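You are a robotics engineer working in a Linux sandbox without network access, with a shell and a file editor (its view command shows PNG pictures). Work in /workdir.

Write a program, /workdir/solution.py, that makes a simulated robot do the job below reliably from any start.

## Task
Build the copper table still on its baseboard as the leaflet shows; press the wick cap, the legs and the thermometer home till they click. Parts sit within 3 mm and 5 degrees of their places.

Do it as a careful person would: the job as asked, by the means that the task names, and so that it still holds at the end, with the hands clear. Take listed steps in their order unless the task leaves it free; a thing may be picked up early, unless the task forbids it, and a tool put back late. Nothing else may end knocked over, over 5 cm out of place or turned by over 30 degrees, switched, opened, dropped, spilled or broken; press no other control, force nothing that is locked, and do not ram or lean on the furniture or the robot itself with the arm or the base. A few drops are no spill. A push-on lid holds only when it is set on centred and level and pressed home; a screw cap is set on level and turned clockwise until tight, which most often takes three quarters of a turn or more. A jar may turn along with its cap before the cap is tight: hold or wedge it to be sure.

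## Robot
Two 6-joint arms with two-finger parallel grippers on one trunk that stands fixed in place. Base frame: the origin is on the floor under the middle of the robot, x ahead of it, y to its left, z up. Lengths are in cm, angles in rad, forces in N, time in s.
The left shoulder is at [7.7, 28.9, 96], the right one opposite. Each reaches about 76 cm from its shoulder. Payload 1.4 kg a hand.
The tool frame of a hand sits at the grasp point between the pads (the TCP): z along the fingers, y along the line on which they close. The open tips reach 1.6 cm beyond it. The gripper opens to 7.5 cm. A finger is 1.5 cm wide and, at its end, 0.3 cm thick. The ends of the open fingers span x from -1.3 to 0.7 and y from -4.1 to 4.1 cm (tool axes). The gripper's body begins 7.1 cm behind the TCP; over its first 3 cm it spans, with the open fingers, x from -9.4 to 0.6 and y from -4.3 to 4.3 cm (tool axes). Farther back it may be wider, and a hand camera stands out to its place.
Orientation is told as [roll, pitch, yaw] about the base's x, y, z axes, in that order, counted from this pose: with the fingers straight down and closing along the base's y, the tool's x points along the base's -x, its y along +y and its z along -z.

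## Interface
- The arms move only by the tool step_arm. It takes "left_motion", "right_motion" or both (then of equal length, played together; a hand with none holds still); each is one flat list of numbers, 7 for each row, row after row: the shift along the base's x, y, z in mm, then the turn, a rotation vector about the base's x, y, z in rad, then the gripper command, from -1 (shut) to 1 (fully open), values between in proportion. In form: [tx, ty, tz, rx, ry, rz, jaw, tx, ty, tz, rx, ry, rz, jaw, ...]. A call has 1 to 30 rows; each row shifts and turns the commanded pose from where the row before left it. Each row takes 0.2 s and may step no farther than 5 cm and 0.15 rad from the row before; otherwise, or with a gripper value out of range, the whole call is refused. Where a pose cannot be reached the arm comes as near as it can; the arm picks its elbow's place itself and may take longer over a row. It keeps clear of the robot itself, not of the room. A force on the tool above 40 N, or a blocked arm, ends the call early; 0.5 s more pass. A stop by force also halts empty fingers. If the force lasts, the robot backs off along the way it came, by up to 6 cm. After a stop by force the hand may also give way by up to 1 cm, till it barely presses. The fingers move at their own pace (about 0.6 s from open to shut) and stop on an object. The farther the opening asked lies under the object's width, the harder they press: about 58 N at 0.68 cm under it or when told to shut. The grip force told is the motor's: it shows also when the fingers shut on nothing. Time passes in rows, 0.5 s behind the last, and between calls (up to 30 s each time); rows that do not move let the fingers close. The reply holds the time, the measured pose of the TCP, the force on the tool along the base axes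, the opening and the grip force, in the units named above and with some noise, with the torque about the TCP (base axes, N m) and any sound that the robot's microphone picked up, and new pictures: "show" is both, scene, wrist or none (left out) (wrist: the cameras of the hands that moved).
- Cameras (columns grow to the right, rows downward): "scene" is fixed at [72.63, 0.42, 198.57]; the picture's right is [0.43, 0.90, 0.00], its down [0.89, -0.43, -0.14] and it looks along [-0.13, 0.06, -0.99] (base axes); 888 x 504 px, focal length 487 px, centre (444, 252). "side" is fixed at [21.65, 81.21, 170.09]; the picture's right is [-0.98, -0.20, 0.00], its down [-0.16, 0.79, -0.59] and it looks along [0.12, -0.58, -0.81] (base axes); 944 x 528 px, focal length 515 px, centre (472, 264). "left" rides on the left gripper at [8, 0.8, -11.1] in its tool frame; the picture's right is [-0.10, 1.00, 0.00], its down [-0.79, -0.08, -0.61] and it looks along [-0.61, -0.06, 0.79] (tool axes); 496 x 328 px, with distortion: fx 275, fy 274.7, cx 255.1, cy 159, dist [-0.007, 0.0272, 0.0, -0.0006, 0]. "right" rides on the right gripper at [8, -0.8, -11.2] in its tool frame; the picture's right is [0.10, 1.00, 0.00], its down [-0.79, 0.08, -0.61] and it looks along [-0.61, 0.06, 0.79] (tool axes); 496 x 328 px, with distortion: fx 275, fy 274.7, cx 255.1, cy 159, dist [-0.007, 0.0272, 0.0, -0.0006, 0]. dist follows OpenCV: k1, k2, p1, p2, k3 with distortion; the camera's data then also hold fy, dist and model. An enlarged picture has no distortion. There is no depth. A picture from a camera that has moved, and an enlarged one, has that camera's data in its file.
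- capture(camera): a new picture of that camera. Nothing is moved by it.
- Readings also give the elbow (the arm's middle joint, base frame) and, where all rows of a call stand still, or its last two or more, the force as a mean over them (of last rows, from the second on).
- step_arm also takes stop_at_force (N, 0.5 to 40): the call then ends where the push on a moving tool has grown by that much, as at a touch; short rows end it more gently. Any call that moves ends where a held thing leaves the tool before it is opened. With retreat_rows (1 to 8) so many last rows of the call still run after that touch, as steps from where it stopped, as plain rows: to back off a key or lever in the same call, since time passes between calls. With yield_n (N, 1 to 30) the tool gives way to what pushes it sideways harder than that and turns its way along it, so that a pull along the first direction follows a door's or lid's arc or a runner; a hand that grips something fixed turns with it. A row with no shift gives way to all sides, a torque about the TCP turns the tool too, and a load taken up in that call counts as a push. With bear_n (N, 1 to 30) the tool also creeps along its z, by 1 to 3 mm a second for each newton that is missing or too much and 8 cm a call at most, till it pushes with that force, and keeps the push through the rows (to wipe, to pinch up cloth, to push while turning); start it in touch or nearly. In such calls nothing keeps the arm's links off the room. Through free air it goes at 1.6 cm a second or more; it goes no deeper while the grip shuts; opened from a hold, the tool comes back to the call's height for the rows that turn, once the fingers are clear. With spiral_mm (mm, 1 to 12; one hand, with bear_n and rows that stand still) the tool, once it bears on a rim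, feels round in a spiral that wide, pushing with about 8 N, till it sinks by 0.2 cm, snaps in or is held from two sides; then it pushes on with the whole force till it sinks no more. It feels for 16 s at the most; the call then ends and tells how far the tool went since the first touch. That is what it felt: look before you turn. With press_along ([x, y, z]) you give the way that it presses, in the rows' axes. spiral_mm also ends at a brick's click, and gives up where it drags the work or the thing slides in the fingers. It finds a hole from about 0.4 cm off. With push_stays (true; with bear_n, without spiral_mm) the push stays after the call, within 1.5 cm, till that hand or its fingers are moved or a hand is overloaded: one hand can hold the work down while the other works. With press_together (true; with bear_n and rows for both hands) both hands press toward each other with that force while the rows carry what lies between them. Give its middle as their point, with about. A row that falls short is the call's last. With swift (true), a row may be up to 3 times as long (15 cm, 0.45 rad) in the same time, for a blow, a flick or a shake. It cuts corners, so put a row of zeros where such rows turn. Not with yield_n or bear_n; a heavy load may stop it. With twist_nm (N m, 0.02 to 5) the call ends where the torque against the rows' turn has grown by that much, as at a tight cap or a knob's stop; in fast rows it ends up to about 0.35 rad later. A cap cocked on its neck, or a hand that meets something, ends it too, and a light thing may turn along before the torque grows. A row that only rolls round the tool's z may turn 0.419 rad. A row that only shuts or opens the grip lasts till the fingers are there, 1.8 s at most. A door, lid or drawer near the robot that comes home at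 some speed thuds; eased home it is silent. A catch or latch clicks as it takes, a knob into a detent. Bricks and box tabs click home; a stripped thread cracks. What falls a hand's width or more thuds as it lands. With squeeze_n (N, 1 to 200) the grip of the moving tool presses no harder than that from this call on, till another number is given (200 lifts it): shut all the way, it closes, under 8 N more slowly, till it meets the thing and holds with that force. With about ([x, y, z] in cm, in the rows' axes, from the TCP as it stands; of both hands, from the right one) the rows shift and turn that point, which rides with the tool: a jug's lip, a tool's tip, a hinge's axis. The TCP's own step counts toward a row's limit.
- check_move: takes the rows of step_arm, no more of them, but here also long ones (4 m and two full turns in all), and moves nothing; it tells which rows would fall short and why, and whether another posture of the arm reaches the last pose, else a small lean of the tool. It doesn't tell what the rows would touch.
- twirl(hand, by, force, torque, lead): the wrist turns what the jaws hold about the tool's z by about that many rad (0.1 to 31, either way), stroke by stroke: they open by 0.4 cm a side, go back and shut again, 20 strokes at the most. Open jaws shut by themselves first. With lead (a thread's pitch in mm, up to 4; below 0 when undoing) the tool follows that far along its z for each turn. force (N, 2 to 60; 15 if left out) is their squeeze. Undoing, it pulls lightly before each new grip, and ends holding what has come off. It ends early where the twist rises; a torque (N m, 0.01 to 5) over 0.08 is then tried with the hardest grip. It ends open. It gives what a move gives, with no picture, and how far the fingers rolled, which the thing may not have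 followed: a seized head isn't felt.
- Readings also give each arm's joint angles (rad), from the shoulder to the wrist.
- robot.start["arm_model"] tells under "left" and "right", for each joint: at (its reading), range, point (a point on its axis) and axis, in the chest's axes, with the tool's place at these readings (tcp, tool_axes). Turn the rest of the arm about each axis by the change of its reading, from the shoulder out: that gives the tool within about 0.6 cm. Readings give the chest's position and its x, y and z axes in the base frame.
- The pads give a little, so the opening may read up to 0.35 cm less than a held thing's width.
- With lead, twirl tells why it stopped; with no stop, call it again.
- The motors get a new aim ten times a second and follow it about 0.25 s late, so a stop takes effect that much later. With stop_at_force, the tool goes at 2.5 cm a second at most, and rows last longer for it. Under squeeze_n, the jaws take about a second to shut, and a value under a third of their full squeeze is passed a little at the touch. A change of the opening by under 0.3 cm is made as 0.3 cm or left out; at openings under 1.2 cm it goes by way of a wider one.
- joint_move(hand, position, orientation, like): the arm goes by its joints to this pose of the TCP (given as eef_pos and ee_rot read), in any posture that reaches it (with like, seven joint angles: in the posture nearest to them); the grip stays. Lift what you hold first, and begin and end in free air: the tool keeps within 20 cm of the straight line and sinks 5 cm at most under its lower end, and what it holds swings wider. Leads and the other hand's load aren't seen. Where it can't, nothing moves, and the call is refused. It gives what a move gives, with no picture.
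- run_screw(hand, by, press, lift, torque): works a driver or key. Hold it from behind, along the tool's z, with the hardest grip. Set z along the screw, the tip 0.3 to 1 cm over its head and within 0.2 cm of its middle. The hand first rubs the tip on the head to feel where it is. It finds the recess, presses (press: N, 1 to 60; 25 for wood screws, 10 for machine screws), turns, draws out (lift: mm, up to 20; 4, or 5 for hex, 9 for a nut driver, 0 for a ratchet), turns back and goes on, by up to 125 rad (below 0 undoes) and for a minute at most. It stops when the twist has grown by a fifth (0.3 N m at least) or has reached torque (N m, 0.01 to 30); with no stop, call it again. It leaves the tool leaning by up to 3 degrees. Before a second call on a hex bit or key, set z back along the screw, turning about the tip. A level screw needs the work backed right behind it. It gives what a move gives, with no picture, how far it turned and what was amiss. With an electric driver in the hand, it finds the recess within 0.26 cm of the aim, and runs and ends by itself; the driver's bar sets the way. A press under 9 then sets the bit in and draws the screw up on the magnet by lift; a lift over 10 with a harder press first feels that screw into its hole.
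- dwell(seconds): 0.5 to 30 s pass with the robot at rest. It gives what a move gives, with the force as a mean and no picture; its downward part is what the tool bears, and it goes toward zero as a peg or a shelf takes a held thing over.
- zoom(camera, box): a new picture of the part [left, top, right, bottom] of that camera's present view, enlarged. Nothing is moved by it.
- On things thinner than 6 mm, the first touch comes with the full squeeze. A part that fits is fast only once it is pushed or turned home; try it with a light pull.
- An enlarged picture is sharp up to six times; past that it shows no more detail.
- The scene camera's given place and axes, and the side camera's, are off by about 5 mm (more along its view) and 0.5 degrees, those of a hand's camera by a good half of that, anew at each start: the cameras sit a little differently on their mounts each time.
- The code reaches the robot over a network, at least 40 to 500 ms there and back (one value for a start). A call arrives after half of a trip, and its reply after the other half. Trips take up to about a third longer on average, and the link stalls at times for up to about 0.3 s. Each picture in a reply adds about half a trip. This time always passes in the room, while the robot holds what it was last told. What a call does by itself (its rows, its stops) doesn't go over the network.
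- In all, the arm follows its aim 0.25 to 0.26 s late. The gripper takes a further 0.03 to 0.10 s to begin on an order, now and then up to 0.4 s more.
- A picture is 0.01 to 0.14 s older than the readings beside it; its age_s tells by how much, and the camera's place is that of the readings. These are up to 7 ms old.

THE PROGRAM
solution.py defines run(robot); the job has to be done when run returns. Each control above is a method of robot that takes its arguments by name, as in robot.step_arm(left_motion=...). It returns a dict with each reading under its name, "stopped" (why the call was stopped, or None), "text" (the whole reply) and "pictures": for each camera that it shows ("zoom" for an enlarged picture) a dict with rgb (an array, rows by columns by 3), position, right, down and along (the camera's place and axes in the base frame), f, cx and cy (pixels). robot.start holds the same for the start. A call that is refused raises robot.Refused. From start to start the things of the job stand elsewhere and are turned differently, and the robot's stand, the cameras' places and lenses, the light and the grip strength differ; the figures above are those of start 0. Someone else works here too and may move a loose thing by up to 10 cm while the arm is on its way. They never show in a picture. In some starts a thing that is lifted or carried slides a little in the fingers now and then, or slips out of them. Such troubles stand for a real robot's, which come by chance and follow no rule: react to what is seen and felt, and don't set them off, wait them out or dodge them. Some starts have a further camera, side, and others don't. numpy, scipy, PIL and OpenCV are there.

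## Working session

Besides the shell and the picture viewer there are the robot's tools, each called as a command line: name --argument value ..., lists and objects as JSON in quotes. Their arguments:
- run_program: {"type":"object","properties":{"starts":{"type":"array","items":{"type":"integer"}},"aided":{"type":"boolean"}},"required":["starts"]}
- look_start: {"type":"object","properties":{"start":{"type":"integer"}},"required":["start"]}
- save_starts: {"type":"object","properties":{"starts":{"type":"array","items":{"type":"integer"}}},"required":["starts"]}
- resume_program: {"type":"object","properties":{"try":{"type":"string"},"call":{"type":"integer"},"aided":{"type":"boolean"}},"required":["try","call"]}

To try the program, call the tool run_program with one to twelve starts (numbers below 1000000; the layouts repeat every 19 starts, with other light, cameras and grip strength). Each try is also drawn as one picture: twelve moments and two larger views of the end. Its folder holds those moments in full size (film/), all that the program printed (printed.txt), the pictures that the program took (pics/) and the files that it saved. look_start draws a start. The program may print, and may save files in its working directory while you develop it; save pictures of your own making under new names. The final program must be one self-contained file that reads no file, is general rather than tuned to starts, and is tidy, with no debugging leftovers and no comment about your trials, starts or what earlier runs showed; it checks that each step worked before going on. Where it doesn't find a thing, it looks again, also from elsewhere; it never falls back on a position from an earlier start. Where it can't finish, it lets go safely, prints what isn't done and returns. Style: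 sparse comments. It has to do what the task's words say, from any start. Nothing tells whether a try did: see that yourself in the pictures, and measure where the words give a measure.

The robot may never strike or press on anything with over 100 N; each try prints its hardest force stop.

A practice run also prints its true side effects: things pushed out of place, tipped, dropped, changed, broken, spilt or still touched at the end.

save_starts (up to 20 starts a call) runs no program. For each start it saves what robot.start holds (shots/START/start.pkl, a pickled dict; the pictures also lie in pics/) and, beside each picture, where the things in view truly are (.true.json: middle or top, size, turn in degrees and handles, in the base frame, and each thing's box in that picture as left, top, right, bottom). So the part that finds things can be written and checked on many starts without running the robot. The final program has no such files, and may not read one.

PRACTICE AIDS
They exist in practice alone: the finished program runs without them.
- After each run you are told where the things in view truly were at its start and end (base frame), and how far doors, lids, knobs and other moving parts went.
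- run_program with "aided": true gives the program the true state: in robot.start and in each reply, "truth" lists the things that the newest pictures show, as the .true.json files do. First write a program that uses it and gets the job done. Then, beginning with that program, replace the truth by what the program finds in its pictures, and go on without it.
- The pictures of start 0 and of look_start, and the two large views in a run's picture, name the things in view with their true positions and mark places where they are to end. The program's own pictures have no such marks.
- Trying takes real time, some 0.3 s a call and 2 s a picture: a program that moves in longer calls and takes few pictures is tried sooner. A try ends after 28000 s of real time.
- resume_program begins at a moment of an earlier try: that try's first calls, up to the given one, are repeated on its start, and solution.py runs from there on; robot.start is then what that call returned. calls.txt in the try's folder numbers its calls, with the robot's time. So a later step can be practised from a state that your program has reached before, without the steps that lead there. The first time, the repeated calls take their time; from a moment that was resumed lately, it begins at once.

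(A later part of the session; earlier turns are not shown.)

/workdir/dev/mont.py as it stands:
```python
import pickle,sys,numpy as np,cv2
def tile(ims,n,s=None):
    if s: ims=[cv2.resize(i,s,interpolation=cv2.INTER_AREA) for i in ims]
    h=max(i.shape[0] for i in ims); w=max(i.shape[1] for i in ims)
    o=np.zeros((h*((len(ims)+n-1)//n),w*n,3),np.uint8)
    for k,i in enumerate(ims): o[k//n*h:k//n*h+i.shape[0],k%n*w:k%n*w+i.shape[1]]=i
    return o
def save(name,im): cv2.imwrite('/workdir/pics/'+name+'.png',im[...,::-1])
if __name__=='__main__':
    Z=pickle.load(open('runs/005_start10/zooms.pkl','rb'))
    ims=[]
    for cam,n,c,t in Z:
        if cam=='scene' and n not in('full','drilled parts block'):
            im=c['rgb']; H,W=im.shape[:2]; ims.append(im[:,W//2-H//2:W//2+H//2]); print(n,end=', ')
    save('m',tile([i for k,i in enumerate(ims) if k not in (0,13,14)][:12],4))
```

View /workdir/pics/m.png

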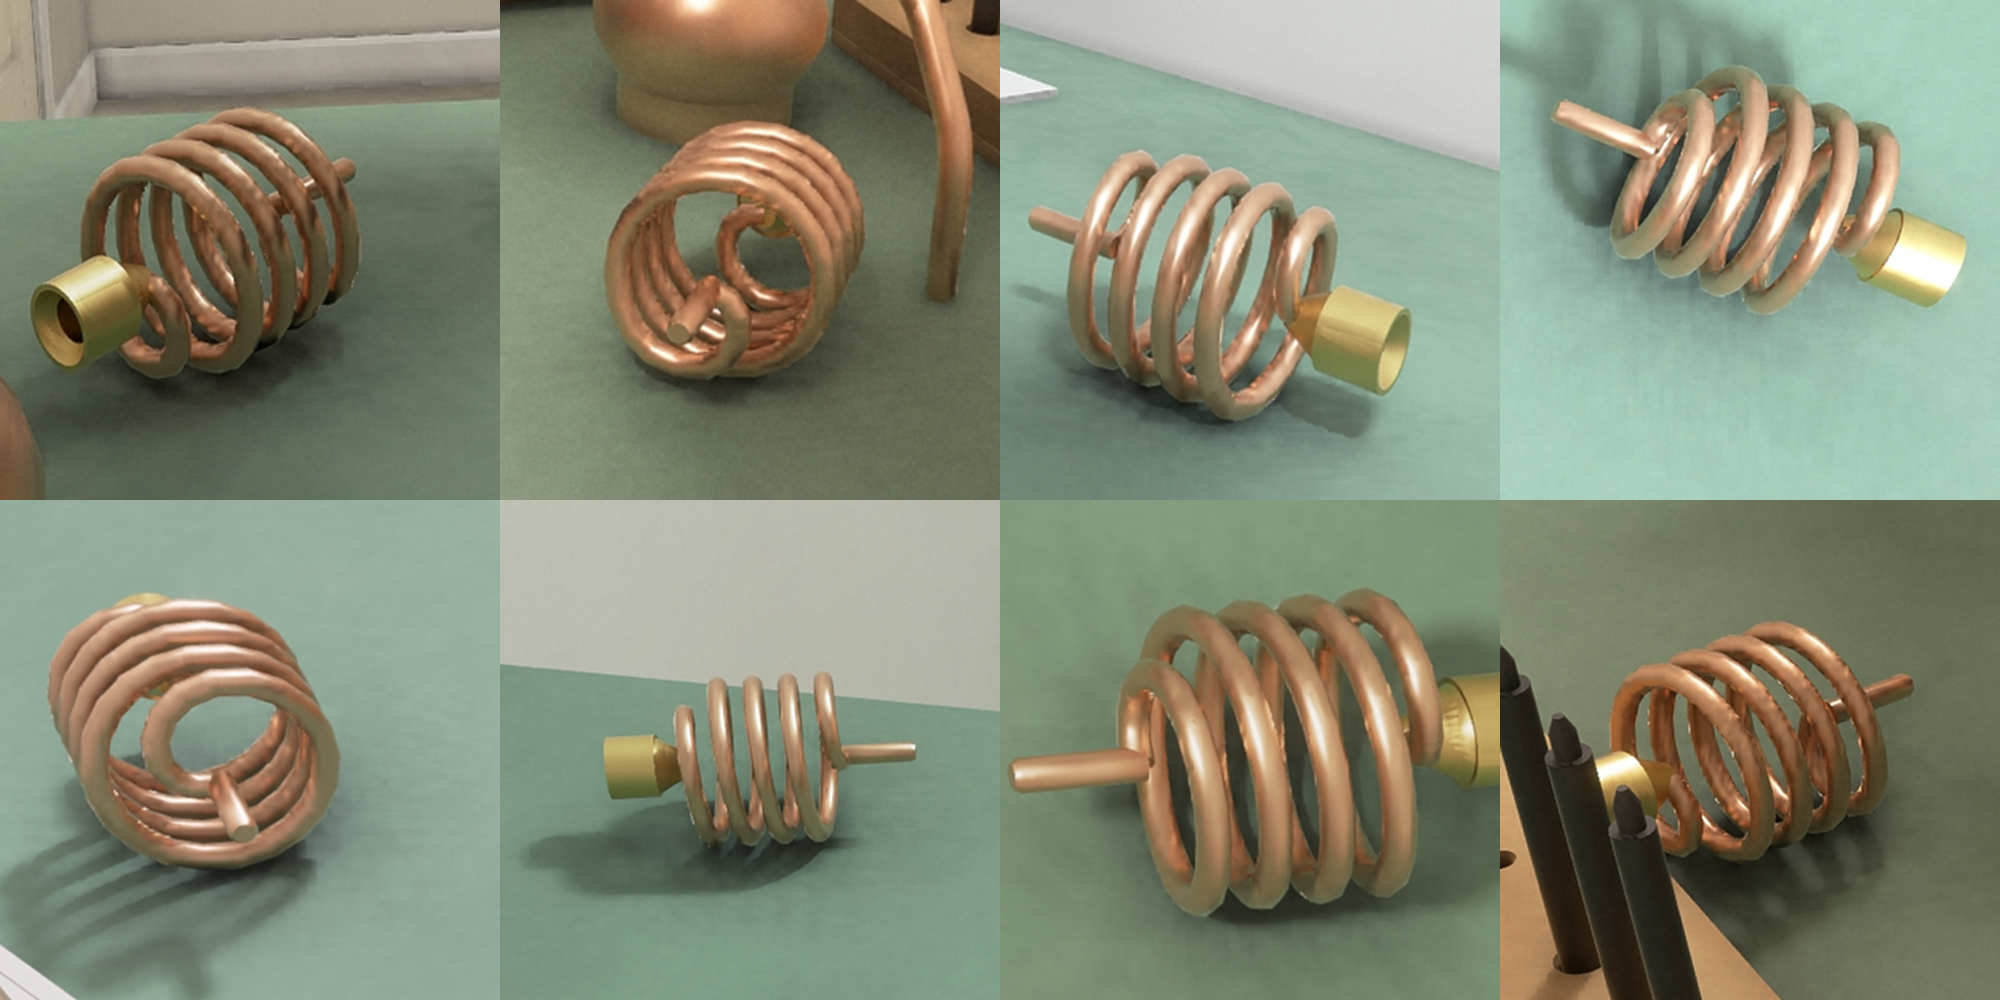

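```bash
cd /workdir; ls -la . src dev runs pics | head -120; wc -l src/* dev/*.py
```

```text
.:
total 72
drwxr-xr-x  8 agent agent  4096 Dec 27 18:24 .
drwxr-xr-x 22 root  root   4096 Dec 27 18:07 ..
drwxr-xr-x  3 agent agent  4096 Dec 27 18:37 dev
-rw-r--r--  1 agent agent   980 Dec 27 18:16 look.py
drwxr-xr-x  2 agent agent  4096 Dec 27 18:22 pics
-rw-r--r--  1 agent agent   933 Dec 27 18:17 rect.py
drwxr-xr-x 13 agent agent  4096 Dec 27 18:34 runs
drwxr-xr-x 21 agent agent  4096 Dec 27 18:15 shots
-rw-r--r--  1 agent agent  1559 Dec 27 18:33 solution.py
drwxr-xr-x  2 agent agent  4096 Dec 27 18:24 src
drwxr-xr-x  3 agent agent  4096 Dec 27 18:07 start0
-rw-r--r--  1 agent agent 26565 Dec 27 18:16 starts.txt

dev:
total 172
drwxr-xr-x 3 agent agent   4096 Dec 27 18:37 .
drwxr-xr-x 8 agent agent   4096 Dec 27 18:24 ..
drwxr-xr-x 2 agent agent   4096 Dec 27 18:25 __pycache__
-rw-r--r-- 1 agent agent 125308 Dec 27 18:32 cal_obs.pkl
-rw-r--r-- 1 agent agent    670 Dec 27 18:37 calib16.py
-rw-r--r-- 1 agent agent   1294 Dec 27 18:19 e0.py
-rw-r--r-- 1 agent agent   1628 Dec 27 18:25 e1.py
-rw-r--r-- 1 agent agent    678 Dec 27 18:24 lib.py
-rw-r--r-- 1 agent agent    791 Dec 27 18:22 mont.py
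-rw-r--r-- 1 agent agent   3532 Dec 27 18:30 shapefit.py
-rw-r--r-- 1 agent agent    859 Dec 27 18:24 side.py
-rw-r--r-- 1 agent agent    616 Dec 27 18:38 t.py
-rw-r--r-- 1 agent agent   1597 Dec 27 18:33 t2.py

pics:
total 19188
drwxr-xr-x 2 agent agent    4096 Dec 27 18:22 .
drwxr-xr-x 8 agent agent    4096 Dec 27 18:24 ..
-rw-r--r-- 1 agent agent 3631784 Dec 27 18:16 all0.png
-rw-r--r-- 1 agent agent 3305614 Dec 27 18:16 all12.png
-rw-r--r-- 1 agent agent  718229 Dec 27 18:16 all18.png
-rw-r--r-- 1 agent agent 3960084 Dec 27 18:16 all6.png
-rw-r--r-- 1 agent agent 3002802 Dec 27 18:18 leaflet.png
-rw-r--r-- 1 agent agent 2171613 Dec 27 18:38 m.png
-rw-r--r-- 1 agent agent 2834241 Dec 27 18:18 parts.png

runs:
total 52
drwxr-xr-x 13 agent agent 4096 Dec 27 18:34 .
drwxr-xr-x  8 agent agent 4096 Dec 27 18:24 ..
drwxr-xr-x  4 agent agent 4096 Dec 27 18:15 002_start0
drwxr-xr-x  4 agent agent 4096 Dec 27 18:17 003_start16
drwxr-xr-x  4 agent agent 4096 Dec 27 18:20 004_start16
drwxr-xr-x  4 agent agent 4096 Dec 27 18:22 005_start10
drwxr-xr-x  4 agent agent 4096 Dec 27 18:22 005_start12
drwxr-xr-x  4 agent agent 4096 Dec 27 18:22 005_start3
drwxr-xr-x  4 agent agent 4096 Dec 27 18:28 006_start10
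drwxr-xr-x  4 agent agent 4096 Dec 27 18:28 006_start16
drwxr-xr-x  4 agent agent 4096 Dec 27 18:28 006_start2
drwxr-xr-x  4 agent agent 4096 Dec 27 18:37 007_start16
drwxr-xr-x  4 agent agent 4096 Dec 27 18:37 007_start3

src:
total 36
drwxr-xr-x 2 agent agent 4096 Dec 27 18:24 .
drwxr-xr-x 8 agent agent 4096 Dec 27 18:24 ..
-rw-r--r-- 1 agent agent 1768 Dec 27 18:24 a_math.py
-rw-r--r-- 1 agent agent 6965 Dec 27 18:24 b_shapes.py
-rw-r--r-- 1 agent agent 8815 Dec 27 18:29 d_view.py
-rw-r--r-- 1 agent agent 2970 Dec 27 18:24 e_kin.py
   75 src/a_math.py
  163 src/b_shapes.py
  177 src/d_view.py
   62 src/e_kin.py
   10 dev/calib16.py
   23 dev/e0.py
   31 dev/e1.py
   11 dev/lib.py
   15 dev/mont.py
   53 dev/shapefit.py
   15 dev/side.py
    9 dev/t.py
   22 dev/t2.py
  666 total
```

```bash
cd /workdir; cat src/a_math.py src/b_shapes.py src/e_kin.py
```

```text
import itertools

import cv2
import numpy as np
from scipy.spatial import ConvexHull, cKDTree
from scipy.spatial.transform import Rotation

cv2.setNumThreads(1)
DEG = np.pi / 180
EX, EY, EZ = np.eye(3)
norm = np.linalg.norm


# ---------------------------------------------------------------- rigid motions (cm, rad)

def unit(v):
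    v = np.asarray(v, float)
    return v / (norm(v, axis=-1, keepdims=True) + 1e-12)


def rot(v):
    return Rotation.from_rotvec(v).as_matrix()


def rotvec(R):
    return Rotation.from_matrix(R).as_rotvec()


def pose(p=(0, 0, 0), R=np.eye(3)):
    p, R = np.asarray(p, float), np.asarray(R, float)
    T = np.zeros(np.broadcast_shapes(p.shape[:-1], R.shape[:-2]) + (4, 4))
    T[..., :3, :3], T[..., :3, 3], T[..., 3, 3] = R, p, 1
    return T


def spin(angle):
    return pose(R=rot(np.multiply.outer(angle, EZ)))


def inv(T):
    R = np.swapaxes(T[..., :3, :3], -1, -2)
    return pose(-(R @ T[..., :3, 3:])[..., 0], R)


def apply(T, P):
    return np.asarray(P) @ np.swapaxes(T[..., :3, :3], -1, -2) + (T[:3, 3] if T.ndim == 2 else T[..., None, :3, 3])


def shifted(T, d):
    return pose(T[..., :3, 3] + d, T[..., :3, :3])


def nudged(T, d):
    return pose(T[:3, 3] + d[:3], rot(d[3:]) @ T[:3, :3])


def gap(A, B):
    """The shift and turn that take pose A to pose B."""
    return np.concatenate([B[..., :3, 3] - A[..., :3, 3],
                           rotvec(B[..., :3, :3] @ np.swapaxes(A[..., :3, :3], -1, -2))], -1)


def swing(a, b):
    """The shortest turn from direction a to direction b."""
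    c = np.cross(a, b)
    return unit(c) * np.arctan2(norm(c), a @ b)


def wrap(a, period=2 * np.pi):
    return (a + period / 2) % period - period / 2


def heading(v):
    return np.arctan2(v[..., 1], v[..., 0])


# ---------------------------------------------------------------- solids: their outlines and what they hide

class Lathe:
    """A turned solid. Its (r, z) profile runs anticlockwise; `skip` lists corners that show no edge."""

    def __init__(self, profile, at=(0, 0), skip=(), lines=(), clear=False, notch=0.0):
        self.rz, self.at = np.array(profile, float), np.array([*at, 0.0])
        self.skip, self.lines, self.clear, self.notch = skip, lines, clear, notch
        self.d = np.roll(self.rz, -1, 0) - self.rz
        self.n = unit(self.d[:, ::-1] * [1, -1])

    def edges(self, eye, step):
        eye = eye - self.at
        rho, side = np.hypot(*eye[:2]), heading(eye)
        P, D = [], []

        def circle(r, z, keep):
            k = max(10, int(6.3 * r / step))
            a = (np.arange(k) + 0.5) * 2 * np.pi / k
            a = a[keep(rho * np.cos(a - side) - r, eye[2] - z) & (np.abs(wrap(a)) >= self.notch)]
            P.append(np.c_[r * np.cos(a), r * np.sin(a), np.full(len(a), z)])
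            D.append(np.c_[-np.sin(a), np.cos(a), 0 * a])

        for i, ((r, z), d, n) in enumerate(zip(self.rz, self.d, self.n)):
            m = self.n[i - 1]
            if r > 0 and i not in self.skip:
                join = np.logical_or if n @ m < 0.75 else np.logical_xor
                circle(r, z, lambda u, w: join(n[0] * u + n[1] * w > 0, m[0] * u + m[1] * w > 0) | self.clear)
            if n[0] > 1e-3 and r + d[0] / 2 > 0:
                c = (r - n[1] * (eye[2] - z) / n[0]) / (rho + 1e-9)
                k = int(norm(d) / step + 0.6)
                if abs(c) < 1 and k:
                    s = self.rz[i] + np.outer((np.arange(k) + 0.5) / k, d)
                    for a in (side + np.arccos(c), side - np.arccos(c)):
                        frame = np.array([[np.cos(a), np.sin(a), 0], EZ])
                        P.append(s @ frame)
                        D.append(np.tile(unit(d) @ frame, (k, 1)))
        for r, z in self.lines:
            circle(r, z, lambda u, w: (u > 0) | self.clear)
        return np.concatenate(P) + self.at, np.concatenate(D)

    def hides(self, P, eye):
        if self.clear:
            return np.zeros(len(P), bool)
        V, P = unit(eye - P), P - self.at
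        (r, z), (dr, dz) = self.rz.T, self.d.T
        dz = np.where(np.abs(dz) < 1e-3, 1e-3, dz)
        u, w = r + (P[:, 2:] - z) * dr / dz, V[:, 2:] * dr / dz
        a = (V[:, :2] ** 2).sum(1)[:, None] - w * w
        b = (V[:, :2] * P[:, :2]).sum(1)[:, None] - u * w
        disc = b * b - a * ((P[:, :2] ** 2).sum(1)[:, None] - u * u)
        hit = False
        for sign in (-1, 1):
            t = (sign * np.sqrt(np.abs(disc)) - b) / (a + 1e-12)
            s = (P[:, 2:] + t * V[:, 2:] - z) / dz
            hit = hit | (disc > 1e-9) & (t > 0.04) & (s >= 0) & (s <= 1) & (r + dr / 2 > 0)
        return hit.any(1)

    def surface(self, step):
        out = []
        for p, d, n in zip(self.rz, self.d, self.n):
            k = int(norm(d) / step) + 1
            for r, z in p + np.outer((np.arange(k) + 0.5) / k, d):
                a = np.linspace(0, 2 * np.pi, int(6.3 * r / step) + 3, endpoint=False) + z
                if r > 0:
                    out.append(np.c_[r * np.cos(a), r * np.sin(a), 0 * a + z])
        return np.concatenate(out) + self.at


class Tube:
    def __init__(self, path, radius):
        self.p, self.r = np.array(path, float)[:-1], radius
        self.d = np.diff(path, axis=0)

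    def axis(self, step):
        run = np.r_[0, np.cumsum(norm(self.d, axis=1))]
        s = np.arange(step / 2, run[-1], step)
        i = np.searchsorted(run, s) - 1
        D = unit(self.d[i])
        return self.p[i] + D * (s - run[i])[:, None], D

    def edges(self, eye, step):
        P, D = self.axis(step)
        side = np.cross(D, unit(eye - P))
        ok = norm(side, axis=1) > 0.45
        P, D, side = P[ok], D[ok], unit(side[ok]) * self.r
        return np.r_[P + side, P - side], np.r_[D, D]

    def hides(self, P, eye):
        V = unit(eye - P)
        vd, dd = V @ self.d.T, (self.d ** 2).sum(1)
        vw = V @ self.p.T - (V * P).sum(1)[:, None]
        dw = (self.p * self.d).sum(1) - P @ self.d.T
        s = np.clip((vd * vw - dw) / (dd - vd * vd + 1e-9), 0, 1)
        t = vw + s * vd
        ww = (self.p ** 2).sum(1) - 2 * P @ self.p.T + (P ** 2).sum(1)[:, None]
        return ((ww + 2 * s * dw + s * s * dd - t * t < (0.93 * self.r) ** 2) & (t > 0)).any(1)

    def surface(self, step):
        P = self.axis(step)[0]
        return np.concatenate([P + self.r * v for v in (EX, -EX, EY, -EY, EZ, -EZ)])


class Hull:
    """A convex solid; only the listed pairs of corners count as edges."""

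    def __init__(self, corners, pairs=()):
        self.v, self.pairs = np.array(corners, float), pairs
        self.planes = np.unique(ConvexHull(self.v).equations.round(5), axis=0)

    def along(self, pairs, step):
        P, D = [np.zeros((0, 3))], [np.zeros((0, 3))]
        for i, j in pairs:
            d = self.v[j] - self.v[i]
            k = int(norm(d) / step) + 1
            P.append(self.v[i] + np.outer((np.arange(k) + 0.5) / k, d))
            D.append(np.tile(unit(d), (k, 1)))
        return np.concatenate(P), np.concatenate(D)

    def edges(self, eye, step):
        return self.along(self.pairs, step)

    def hides(self, P, eye):
        rate = (eye - P) @ self.planes[:, :3].T
        t = -(P @ self.planes[:, :3].T + self.planes[:, 3] + 0.01) / np.where(np.abs(rate) < 1e-9, 1e-9, rate)
        return np.where(rate < 0, t, 0).max(1) < np.where(rate >= 0, t, 1).min(1)

    def surface(self, step):
        P = self.along(itertools.combinations(range(len(self.v)), 2), step)[0]
        return P[np.unique((P / step).round(), axis=0, return_index=True)[1]]


def box(lo, hi, edged=True):
    pairs = [(i, i + b) for i in range(8) for b in (1, 2, 4) if not i & b]
    return Hull(list(itertools.product(*zip(lo, hi))), pairs if edged else ())


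def hoop(inner, outer, low, high, at=(0, 0), **more):
    return Lathe([(inner, low), (outer, low), (outer, high), (inner, high)], at, **more)


class Shape:
    def __init__(self, *solids):
        self.solids = solids
        self.points = np.concatenate([s.surface(0.7) for s in solids])
        self.centre = (self.points.min(0) + self.points.max(0)) / 2
        self.radius = norm(self.points - self.centre, axis=1).max() + 0.3

    def hides(self, T, P, eye):
        P, eye = apply(inv(T), P), apply(inv(T), eye)
        near = norm(np.cross(self.centre - P, unit(eye - P)), axis=1) < self.radius
        out = np.zeros(len(P), bool)
        if near.any():
            out[near] = np.any([s.hides(P[near], eye) for s in self.solids], 0)
        return out

    def edges(self, T, eye, step):
        P, D = map(np.concatenate, zip(*(s.edges(apply(inv(T), eye), step) for s in self.solids)))
        P, D = apply(T, P), D @ T[:3, :3].T
        seen = ~self.hides(T, P, eye)
        return P[seen], D[seen]


# ---------------------------------------------------------------- the arms' geometry

HANDS = ("left", "right")
DOWN = np.diag([-1.0, 1, -1])
ROOT = {"left": np.array([6.0, 30, 96]), "right": np.array([6.0, -30, 96])}
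UPPER, FORE, CRANK, WRIST, SHOULDER = 26.4, 25.224, 0.2402, 7.4, 2.0
TIP = np.array([4.4, 0, 16.61])
LOW = np.array([-2.5, -1.53, 0.04, -1.535, -1.535, -2.059])
HIGH = np.array([2.5, 2.05, 3.05, 1.535, 1.535, 2.059])


def tool(yaw, lean=0.0, roll=0.0):
    """Tool axes: the camera looks toward `yaw`, and the fingers lean forward from straight down."""
    yaw, lean, roll = np.broadcast_arrays(yaw, lean, roll)
    return Rotation.from_euler("xyz", np.stack([roll, -lean, yaw], -1)).as_matrix() @ DOWN


def chain(hand, q):
    """The tool's pose, and a point on each joint's axis with that axis."""
    h, a, b, c, t, r = np.moveaxis(np.asarray(q, float), -1, 0)[..., None]
    out, side = np.cos(h) * EX + np.sin(h) * EY, np.cos(h) * EY - np.sin(h) * EX
    ray = lambda angle: out * np.sin(angle) + EZ * np.cos(angle)
    shoulder = ROOT[hand] + SHOULDER * out
    elbow = shoulder + UPPER * ray(a)
    wrist = elbow + FORE * ray(a + b - CRANK)
    d, up = ray(a + b + c), ray(a + b + c - np.pi / 2)
    centre = wrist + WRIST * d
    z, y = d * np.cos(t) + side * np.sin(t), side * np.cos(t) - d * np.sin(t)
    x = y * np.sin(r) - up * np.cos(r)
    R = np.stack([x, np.cross(z, x), z], -1)
    points = np.stack([ROOT[hand] + 0 * out, shoulder, elbow, wrist, centre, centre], -2)
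    return pose(centre + R @ TIP, R), points, np.stack([EZ + 0 * out, side, side, side, up, z], -2)


def forward(hand, q):
    return chain(hand, q)[0]


def inverse(hand, T):
    """Joint angles for tool poses, and how far (rad) they stay from the limits; below 0 is out of reach."""
    x, z = T[..., :3, 0], T[..., :3, 2]
    dot = lambda u, v: (u * v).sum(-1)
    C = T[..., :3, 3] - T[..., :3, :3] @ TIP - ROOT[hand]
    h = heading(C)
    out, side = np.stack([np.cos(h), np.sin(h), 0 * h], -1), np.stack([-np.sin(h), np.cos(h), 0 * h], -1)
    t = np.arcsin(np.clip(dot(z, side), -1, 1))
    pitch = np.arctan2(dot(z, out), z[..., 2]) % (2 * np.pi)
    u, w = dot(C, out) - SHOULDER - WRIST * np.sin(pitch), C[..., 2] - WRIST * np.cos(pitch)
    span = np.hypot(u, w)
    bend = np.arccos(np.clip((span ** 2 - UPPER ** 2 - FORE ** 2) / (2 * UPPER * FORE), -1, 1))
    a = np.arctan2(u, w) - np.arctan2(FORE * np.sin(bend), UPPER + FORE * np.cos(bend))
    up = EZ * np.sin(pitch)[..., None] - out * np.cos(pitch)[..., None]
    r = np.arctan2(dot(x, np.cross(up, z)), -dot(x, up))
    q = np.stack([h, a, bend + CRANK, pitch - a - bend - CRANK, t, r], -1)
    slack = np.minimum(np.minimum(q - LOW, HIGH - q).min(-1), (UPPER + FORE - 0.3 - span) / 12)
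    return q, np.minimum(slack, (dot(C, out) - 8) / 20)


def read_pose(reply, hand):
    return pose(reply[hand + "_eef_pos"], Rotation.from_euler("xyz", reply[hand + "_ee_rot"]).as_matrix() @ DOWN)
```

```bash
cd /workdir; cat src/d_view.py dev/lib.py dev/shapefit.py dev/calib16.py
```

```text
# ---------------------------------------------------------------- pictures

def camera_pose(pic):
    u, _, v = np.linalg.svd(np.c_[pic["right"], pic["down"], pic["along"]])
    return pose(pic["position"], u @ v)


class View:
    """An undistorted picture; T is the camera's pose."""

    def __init__(self, pic, T=None):
        self.T = camera_pose(pic) if T is None else T
        self.rgb, self.f = np.ascontiguousarray(pic["rgb"]), float(pic["f"])
        self.c = np.array([pic["cx"], pic["cy"]]) - 0.5
        self.size = np.array(self.rgb.shape[1::-1])
        if pic.get("dist") is not None:
            K = np.array([[self.f, 0, self.c[0]], [0, self.f, self.c[1]], [0, 0, 1]])
            lens = K * [[1, 1, 1], [1, pic.get("fy", self.f) / self.f, 1], [1, 1, 1]]
            maps = cv2.initUndistortRectifyMap(lens, np.array(pic["dist"], float), None, K, tuple(self.size), cv2.CV_32F)
            self.rgb = cv2.remap(self.rgb, *maps, cv2.INTER_CUBIC, borderMode=cv2.BORDER_REPLICATE)
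        self._slopes = None

    @property
    def eye(self):
        return self.T[:3, 3]

    @property
    def slopes(self):
        if self._slopes is None:
            lab = cv2.cvtColor(self.rgb.astype(np.float32) / 255, cv2.COLOR_RGB2Lab)
            light = 45 * np.log(lab[..., 0] + 25)
            img = np.dstack([cv2.GaussianBlur(light, (0, 0), 0.7), 1.5 * cv2.GaussianBlur(lab[..., 1:], (0, 0), 1.1)])
            slopes = [cv2.Sobel(img, cv2.CV_32F, 1 - k, k, scale=0.125) for k in (0, 1)]
            grain = max(0.12, float(np.median(norm(slopes[0][::5, ::5], axis=2))))
            self._slopes = [s / grain for s in slopes]
        return self._slopes

    def project(self, P):
        Q = apply(inv(self.T), P)
        return self.c + self.f * Q[..., :2] / np.maximum(Q[..., 2:], 0.5)

    def rays(self, uv):
        q = (np.asarray(uv, float) - self.c) / self.f
        return np.concatenate([q, np.ones_like(q[..., :1])], -1) @ self.T[:3, :3].T

    def on_plane(self, uv, z):
        d = self.rays(uv)
        return self.eye + d * ((z - self.eye[2]) / np.minimum(d[..., 2:], -0.02))

    def holds(self, uv, margin=3):
        return ((uv > margin) & (uv < self.size - 1 - margin)).all(-1)

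    def outline(self, shape, T, others=(), spacing=5):
        """Visible edge points of a shape, their pixels and their normals in the picture."""
        step = spacing * norm(apply(T, shape.centre) - self.eye) / self.f
        P, D = shape.edges(T, self.eye, step)
        uv = self.project(P)
        keep = self.holds(uv)
        for other, To in others:
            keep[keep] = ~other.hides(To, P[keep], self.eye)
        P, D, uv = P[keep], D[keep], uv[keep]
        return P, uv, unit(self.project(P + 0.01 * D) - uv)[:, ::-1] * [1, -1]

    def edges_near(self, uv, n, reach, most=4):
        """Offsets along the normals at which the picture has an edge, and how clear each is (0 to 1)."""
        s, t = np.arange(-reach - 1, reach + 2.0), n[:, ::-1] * [1, -1]
        at = uv[:, None, None] + s[:, None, None] * n[:, None, None] + np.array([[-2], [0], [2]]) * t[:, None, None]
        grid = at.reshape(len(uv), -1, 2).astype(np.float32)
        gx, gy = (cv2.remap(g, grid, None, cv2.INTER_LINEAR).reshape(*at.shape[:3], 3).mean(2) for g in self.slopes)
        across = norm(gx * n[:, None, :1] + gy * n[:, None, 1:], axis=2)
        along = norm(gx * t[:, None, :1] + gy * t[:, None, 1:], axis=2)
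        a, b, c = across[:, :-2], across[:, 1:-1], across[:, 2:]
        strength = np.where((b > a) & (b >= c), np.maximum(b - 1.5 * along[:, 1:-1] - 0.7, 0), 0)
        offset = s[1:-1] + np.clip(0.5 * (a - c) / np.minimum(a - 2 * b + c, -1e-6), -0.5, 0.5)
        best = np.argsort(-strength, axis=1)[:, :most]
        strength = np.take_along_axis(strength, best, 1)
        return np.take_along_axis(offset, best, 1), strength / (strength + 3)

    def pull(self, P, n, about):
        """Pixels along n that the points move for a shift and for a turn about a point."""
        Q = apply(inv(self.T), P)
        g = self.f / Q[:, 2:] * np.c_[n, -(n * Q[:, :2]).sum(1) / Q[:, 2]] @ self.T[:3, :3].T
        return np.c_[g, np.cross(P - about, g)]

    def smaller(self, k):
        size = (self.size / k).astype(int)
        rgb = cv2.resize(self.rgb[:int(size[1] * k), :int(size[0] * k)], tuple(size), interpolation=cv2.INTER_AREA)
        cx, cy = (self.c + 0.5) / k
        return View(dict(rgb=rgb, f=self.f / k, cx=cx, cy=cy), self.T)

    def edge_maps(self, pad):
        """For each of 12 directions, how much more of such an edge lies at a pixel than round about."""
        gx, gy = self.slopes
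        xx, xy, yy = (cv2.GaussianBlur((a * b).sum(2), (0, 0), 0.8) for a, b in ((gx, gx), (gx, gy), (gy, gy)))
        maps = []
        for a in np.arange(12) * np.pi / 12:
            across = np.maximum(xx * np.cos(a) ** 2 + xy * np.sin(2 * a) + yy * np.sin(a) ** 2, 0).astype(np.float32)
            m = np.maximum(np.sqrt(across) - 1.3 * np.sqrt(np.abs(xx + yy - across)), 0)
            m = cv2.GaussianBlur(m / (m + 3), (0, 0), 0.8)
            maps.append(np.pad(m - 0.7 * cv2.blur(m, (15, 15)), pad))
        return maps


def slide(maps, pad, uv, n, window):
    """The edge score of an outline at every shift of up to `window` pixels."""
    total = np.zeros((2 * window + 1,) * 2, np.float32)
    bins = np.round(heading(n) / (np.pi / 12)).astype(int) % 12
    for (u, v), b in zip(np.round(uv).astype(int) + pad - window, bins):
        total += maps[b][v:v + 2 * window + 1, u:u + 2 * window + 1]
    return total


def peaks(score, count, apart):
    top = np.flatnonzero(score >= cv2.dilate(score, np.ones((2 * apart + 1,) * 2, np.uint8)))
    top = top[np.argsort(-score.flat[top])[:count]]
    return [(score.flat[i], np.array(np.unravel_index(i, score.shape)[::-1])) for i in top]


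def belief(shift, turn):
    """An information matrix from the doubts in place (cm) and turn (degrees)."""
    return np.diag(np.r_[np.ones(3) * shift, np.ones(3) * turn * DEG] ** -2.0)


class Fit:
    """Moves a group of shapes, rigidly tied to the pose T, onto the edges in the pictures."""

    def __init__(self, views, group, T, prior, others=(), gates=(10, 5, 3), mean=None):
        mean = T if mean is None else mean
        for reach in gates:
            J, offsets, clear = [np.zeros((0, 6))], [np.zeros((0, 4))], [np.zeros((0, 4))]
            placed = [(shape, T @ L) for shape, L in group]
            for view in views:
                for i, (shape, Ts) in enumerate(placed):
                    P, uv, n = view.outline(shape, Ts, placed[:i] + placed[i + 1:] + list(others))
                    if len(P):
                        o, w = view.edges_near(uv, n, reach + 1)
                        J.append(view.pull(P, n, T[:3, 3])), offsets.append(o), clear.append(w)
            J, offsets, clear = map(np.concatenate, (J, offsets, clear))
            d, away = np.zeros(6), gap(mean, T)
            for sigma in np.geomspace(reach * 0.6, max(0.8, reach * 0.2), 7):
                miss = offsets - (J @ d)[:, None]
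                w = clear * np.exp(-0.5 * (miss / sigma) ** 2)
                w /= 0.15 + w.sum(1, keepdims=True)
                trust = 0.15 / max(sigma, 1) ** 2
                self.info = trust * (J.T * w.sum(1)) @ J
                d += 1.3 * np.linalg.solve(self.info + prior, trust * J.T @ (w * miss).sum(1) - prior @ (away + d))
            T = nudged(T, d)
        near = (clear * np.exp(-0.5 * ((offsets - (J @ d)[:, None]) / 1.0) ** 2)).max(1)
        self.T, self.count, self.total = T, len(near), near.sum()
        self.score = self.total / max(self.count, 20)
        self.strain = gap(mean, T) @ prior @ gap(mean, T)


def hunt(view, group, guesses, window, others=(), count=3):
    """Slides each guessed pose over the picture; gives the best as (score, guess, pixel shift)."""
    maps, found = view.edge_maps(window), []
    for T in guesses:
        placed = [(shape, T @ L) for shape, L in group]
        lines = [view.outline(*placed[i], placed[:i] + placed[i + 1:] + list(others), 3) for i in range(len(placed))]
        uv, n = (np.concatenate([line[k] for line in lines]) for k in (1, 2))
        if len(uv) > 10:
            score = slide(maps, window, uv, n, window) / np.sqrt(len(uv))
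            found += [(s, T, at - window) for s, at in peaks(score, count, 2)]
    return sorted(found, key=lambda c: -c[0])


def orbit(view, T, turn):
    """The pose T, turned about the camera."""
    return pose(view.eye + rot(turn) @ (T[:3, 3] - view.eye), rot(turn) @ T[:3, :3])


def swung(view, T, point, shift):
    """The pose T, turned about the camera so that a point on it shifts by so many pixels."""
    uv = view.project(point)
    return orbit(view, T, swing(unit(view.rays(uv)), unit(view.rays(uv + shift))))

import glob,sys,pickle,json,time
for _f in sorted(glob.glob('/workdir/src/*.py')): exec(compile(open(_f).read(),_f,'exec'))
sys.path.insert(0,'/workdir/dev')
from mont import tile,save
np.set_printoptions(precision=2,suppress=True,linewidth=170)
def draw(view,items,col=(0,255,255),img=None,k=1,others=(),spacing=5):
    img=cv2.resize(view.rgb,None,fx=k,fy=k,interpolation=cv2.INTER_CUBIC) if img is None else img
    for i,(sh,T) in enumerate(items):
        P,uv,n=view.outline(sh,T,[o for j,o in enumerate(items) if j!=i]+list(others),spacing=spacing)
        for p in uv: cv2.circle(img,tuple((((p+.5)*k-.5)*16).round().astype(int)),10,col,-1,cv2.LINE_AA,4)
    return img
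exec(open('/workdir/dev/lib.py').read())
def shapefit(make,par,obs,free,iters=4,reach=(5,4,3,3,3,3,3,3),psig=.1,skip=None):
    """obs: list of dict(views,T,prior,others). Jointly refines poses and named shape parameters."""
    par=dict(par); p0=dict(par)
    for it in range(iters):
        sh=make(par); alt=[make({**par,k:par[k]+.004}) for k in free]
        H=np.eye(len(free))/psig**2; g=-np.array([par[k]-p0[k] for k in free])/psig**2; sc=[]
        for o in obs:
            o.setdefault('T0',o['T'])
            f=Fit(o['views'],[(sh,np.eye(4))],o['T'],o['prior'],o.get('others',()),gates=(4,3),mean=o['T0']); o['T']=T=f.T; sc.append(f.score)
            JJ,rr,ww=[],[],[]
            for v in o['views']:
                P,uv,n=v.outline(sh,T,o.get('others',()))
                if not len(P): continue
                off,w=v.edges_near(uv,n,reach[it]+1); w=w*np.exp(-.5*(off/(reach[it]*.5))**2); w/=.15+w.sum(1,keepdims=True)
                step=5*norm(apply(T,sh.centre)-v.eye)/v.f; e=apply(inv(T),v.eye)
                cols=[]
                for a in alt:
                    Q=apply(T,np.concatenate([s.edges(e,step)[0] for s in a.solids])); dist,i=cKDTree(Q).query(P)
                    cols.append(np.where(dist<.03,((v.project(Q[i])-uv)*n).sum(1)/.004,0))
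                JJ.append(np.c_[v.pull(P,n,T[:3,3]),np.array(cols).T]); ww.append(w.sum(1)); rr.append((w*off).sum(1))
            if not JJ: continue
            J,r,w=map(np.concatenate,(JJ,rr,ww)); A=.15*(J.T*w)@J; b=.15*J.T@r; A[:6,:6]+=o['prior']; b[:6]-=o['prior']@gap(o['T0'],T)
            K=np.linalg.solve(A[:6,:6],A[:6,6:]); H+=A[6:,6:]-A[6:,:6]@K; g+=b[6:]-K.T@b[:6]
        d=np.linalg.solve(H,g)*1.3
        for k,x in zip(free,d): par[k]+=x
        print('score',np.mean(sc).round(3),'step',abs(d).max().round(3))
    print(', '.join('%s=%.3f(%.3f)'%(k,par[k],s) for k,s in zip(free,np.sqrt(np.diag(np.linalg.inv(H))))))
    return par
def coarse(views,sh,T,others=(),deg=7,rolls=(-6,-3,0,3,6),scales=(.95,1,1.05),prior=None,size=150):
    v=views[0]; c=apply(T,sh.centre); k=max(1,2*sh.radius*v.f/norm(c-v.eye)/size); s=v.smaller(k)
    G=[shifted(orbit(v,T,unit(c-v.eye)*r*DEG),(c-v.eye)*(z-1)) for r in rolls for z in scales]
    best=None
    for sc,Tg,sft in hunt(s,[(sh,np.eye(4))],G,int(s.f*deg*DEG)+2,others)[:3]:
        f=Fit(views,[(sh,np.eye(4))],swung(s,Tg,c,sft),belief(2,4) if prior is None else prior,others,gates=(12,8,5,3))
        if best is None or f.total>best.total: best=f
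    return best
def slab(L,W,low,high,b):
    sx=[(1,1),(-1,1),(-1,-1),(1,-1),(1,1)]
    hull=Hull([(x*(L-u),y*(W-u),z) for x,y in sx[:4] for u,z in((b,low),(0,low+b),(0,high-b),(b,high))])
    return [hull]+[Tube([(x*(L-b),y*(W-b),z) for x,y in sx],b) for z in(high-b,low+b)]
def board(p):
    g=type('P',(),p)
    t=g.top
    seat=lambda i,o,h,c,at,sk=(0,4): Lathe([(i,t),(o,t),(o,h),(c,h),(i,h-(c-i)*1.5)],at,skip=sk)
    S=slab(g.L,g.W,g.low,t,g.bev)+[hoop(g.bi,g.bo,t,g.bh,(g.bx,0)),hoop(g.gi,g.go,t,g.gh,(g.gx,0)),
       Lathe([(0,t),(g.po,t),(g.po,g.pf),(0,g.pf)],(g.px,0),skip=(2,)),hoop(g.pi,g.po,g.pf,g.ph,(g.px,0),notch=.23)]
    for a in (90,210,330):
        S.append(seat(g.si,g.so,g.sh,g.sc,(g.bx+g.sr*np.cos(a*DEG),g.sr*np.sin(a*DEG))))
    return Shape(*S)
BP=dict(L=16,W=7.5,top=1.6,low=0,bev=.2,bi=2.75,bo=2.97,bh=2.3,bx=-8.5,gi=2.08,go=2.3,gh=2.3,gx=11.8,po=3.38,pi=3.0,pf=8.0,ph=8.85,px=4.5,si=.53,so=.85,sh=3.15,sc=.62,sr=5.8)
def truepose(t):
    return pose([*t['centre'][:2],t['foot_top_z'][0]],rot(EZ*t['yaw']*DEG))
exec(open('/workdir/dev/shapefit.py').read())
from scipy.optimize import least_squares
O=pickle.load(open('/workdir/dev/cal_obs.pkl','rb'))
CAL={}
for (s,h),L in O.items():
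    M=np.mean([inv(o['read'])@o['cam'] for o in L],0); M=pose(M[:3,3],rot(rotvec(M[:3,:3])))
    def cam(x,C,h=h,M=M): return forward(h,inverse(h,C@inv(M))[0]+x[:6])@nudged(M,x[6:12])
    def res(x): return np.r_[np.ravel([gap(cam(x,o['cam']),o['board']@inv(o['obs']))*[1,1,1,20,20,20] for o in L]),x[:6]*.5,x[6:9]*.1,x[9:12]*6]
    x=least_squares(res,np.zeros(12)).x; CAL[s,h]=(lambda C,x=x,cam=cam: cam(x,C),nudged(M,x[6:12]))
def hview(s,h,pic): return View(pic,CAL[s,h][0](camera_pose(pic)))
```

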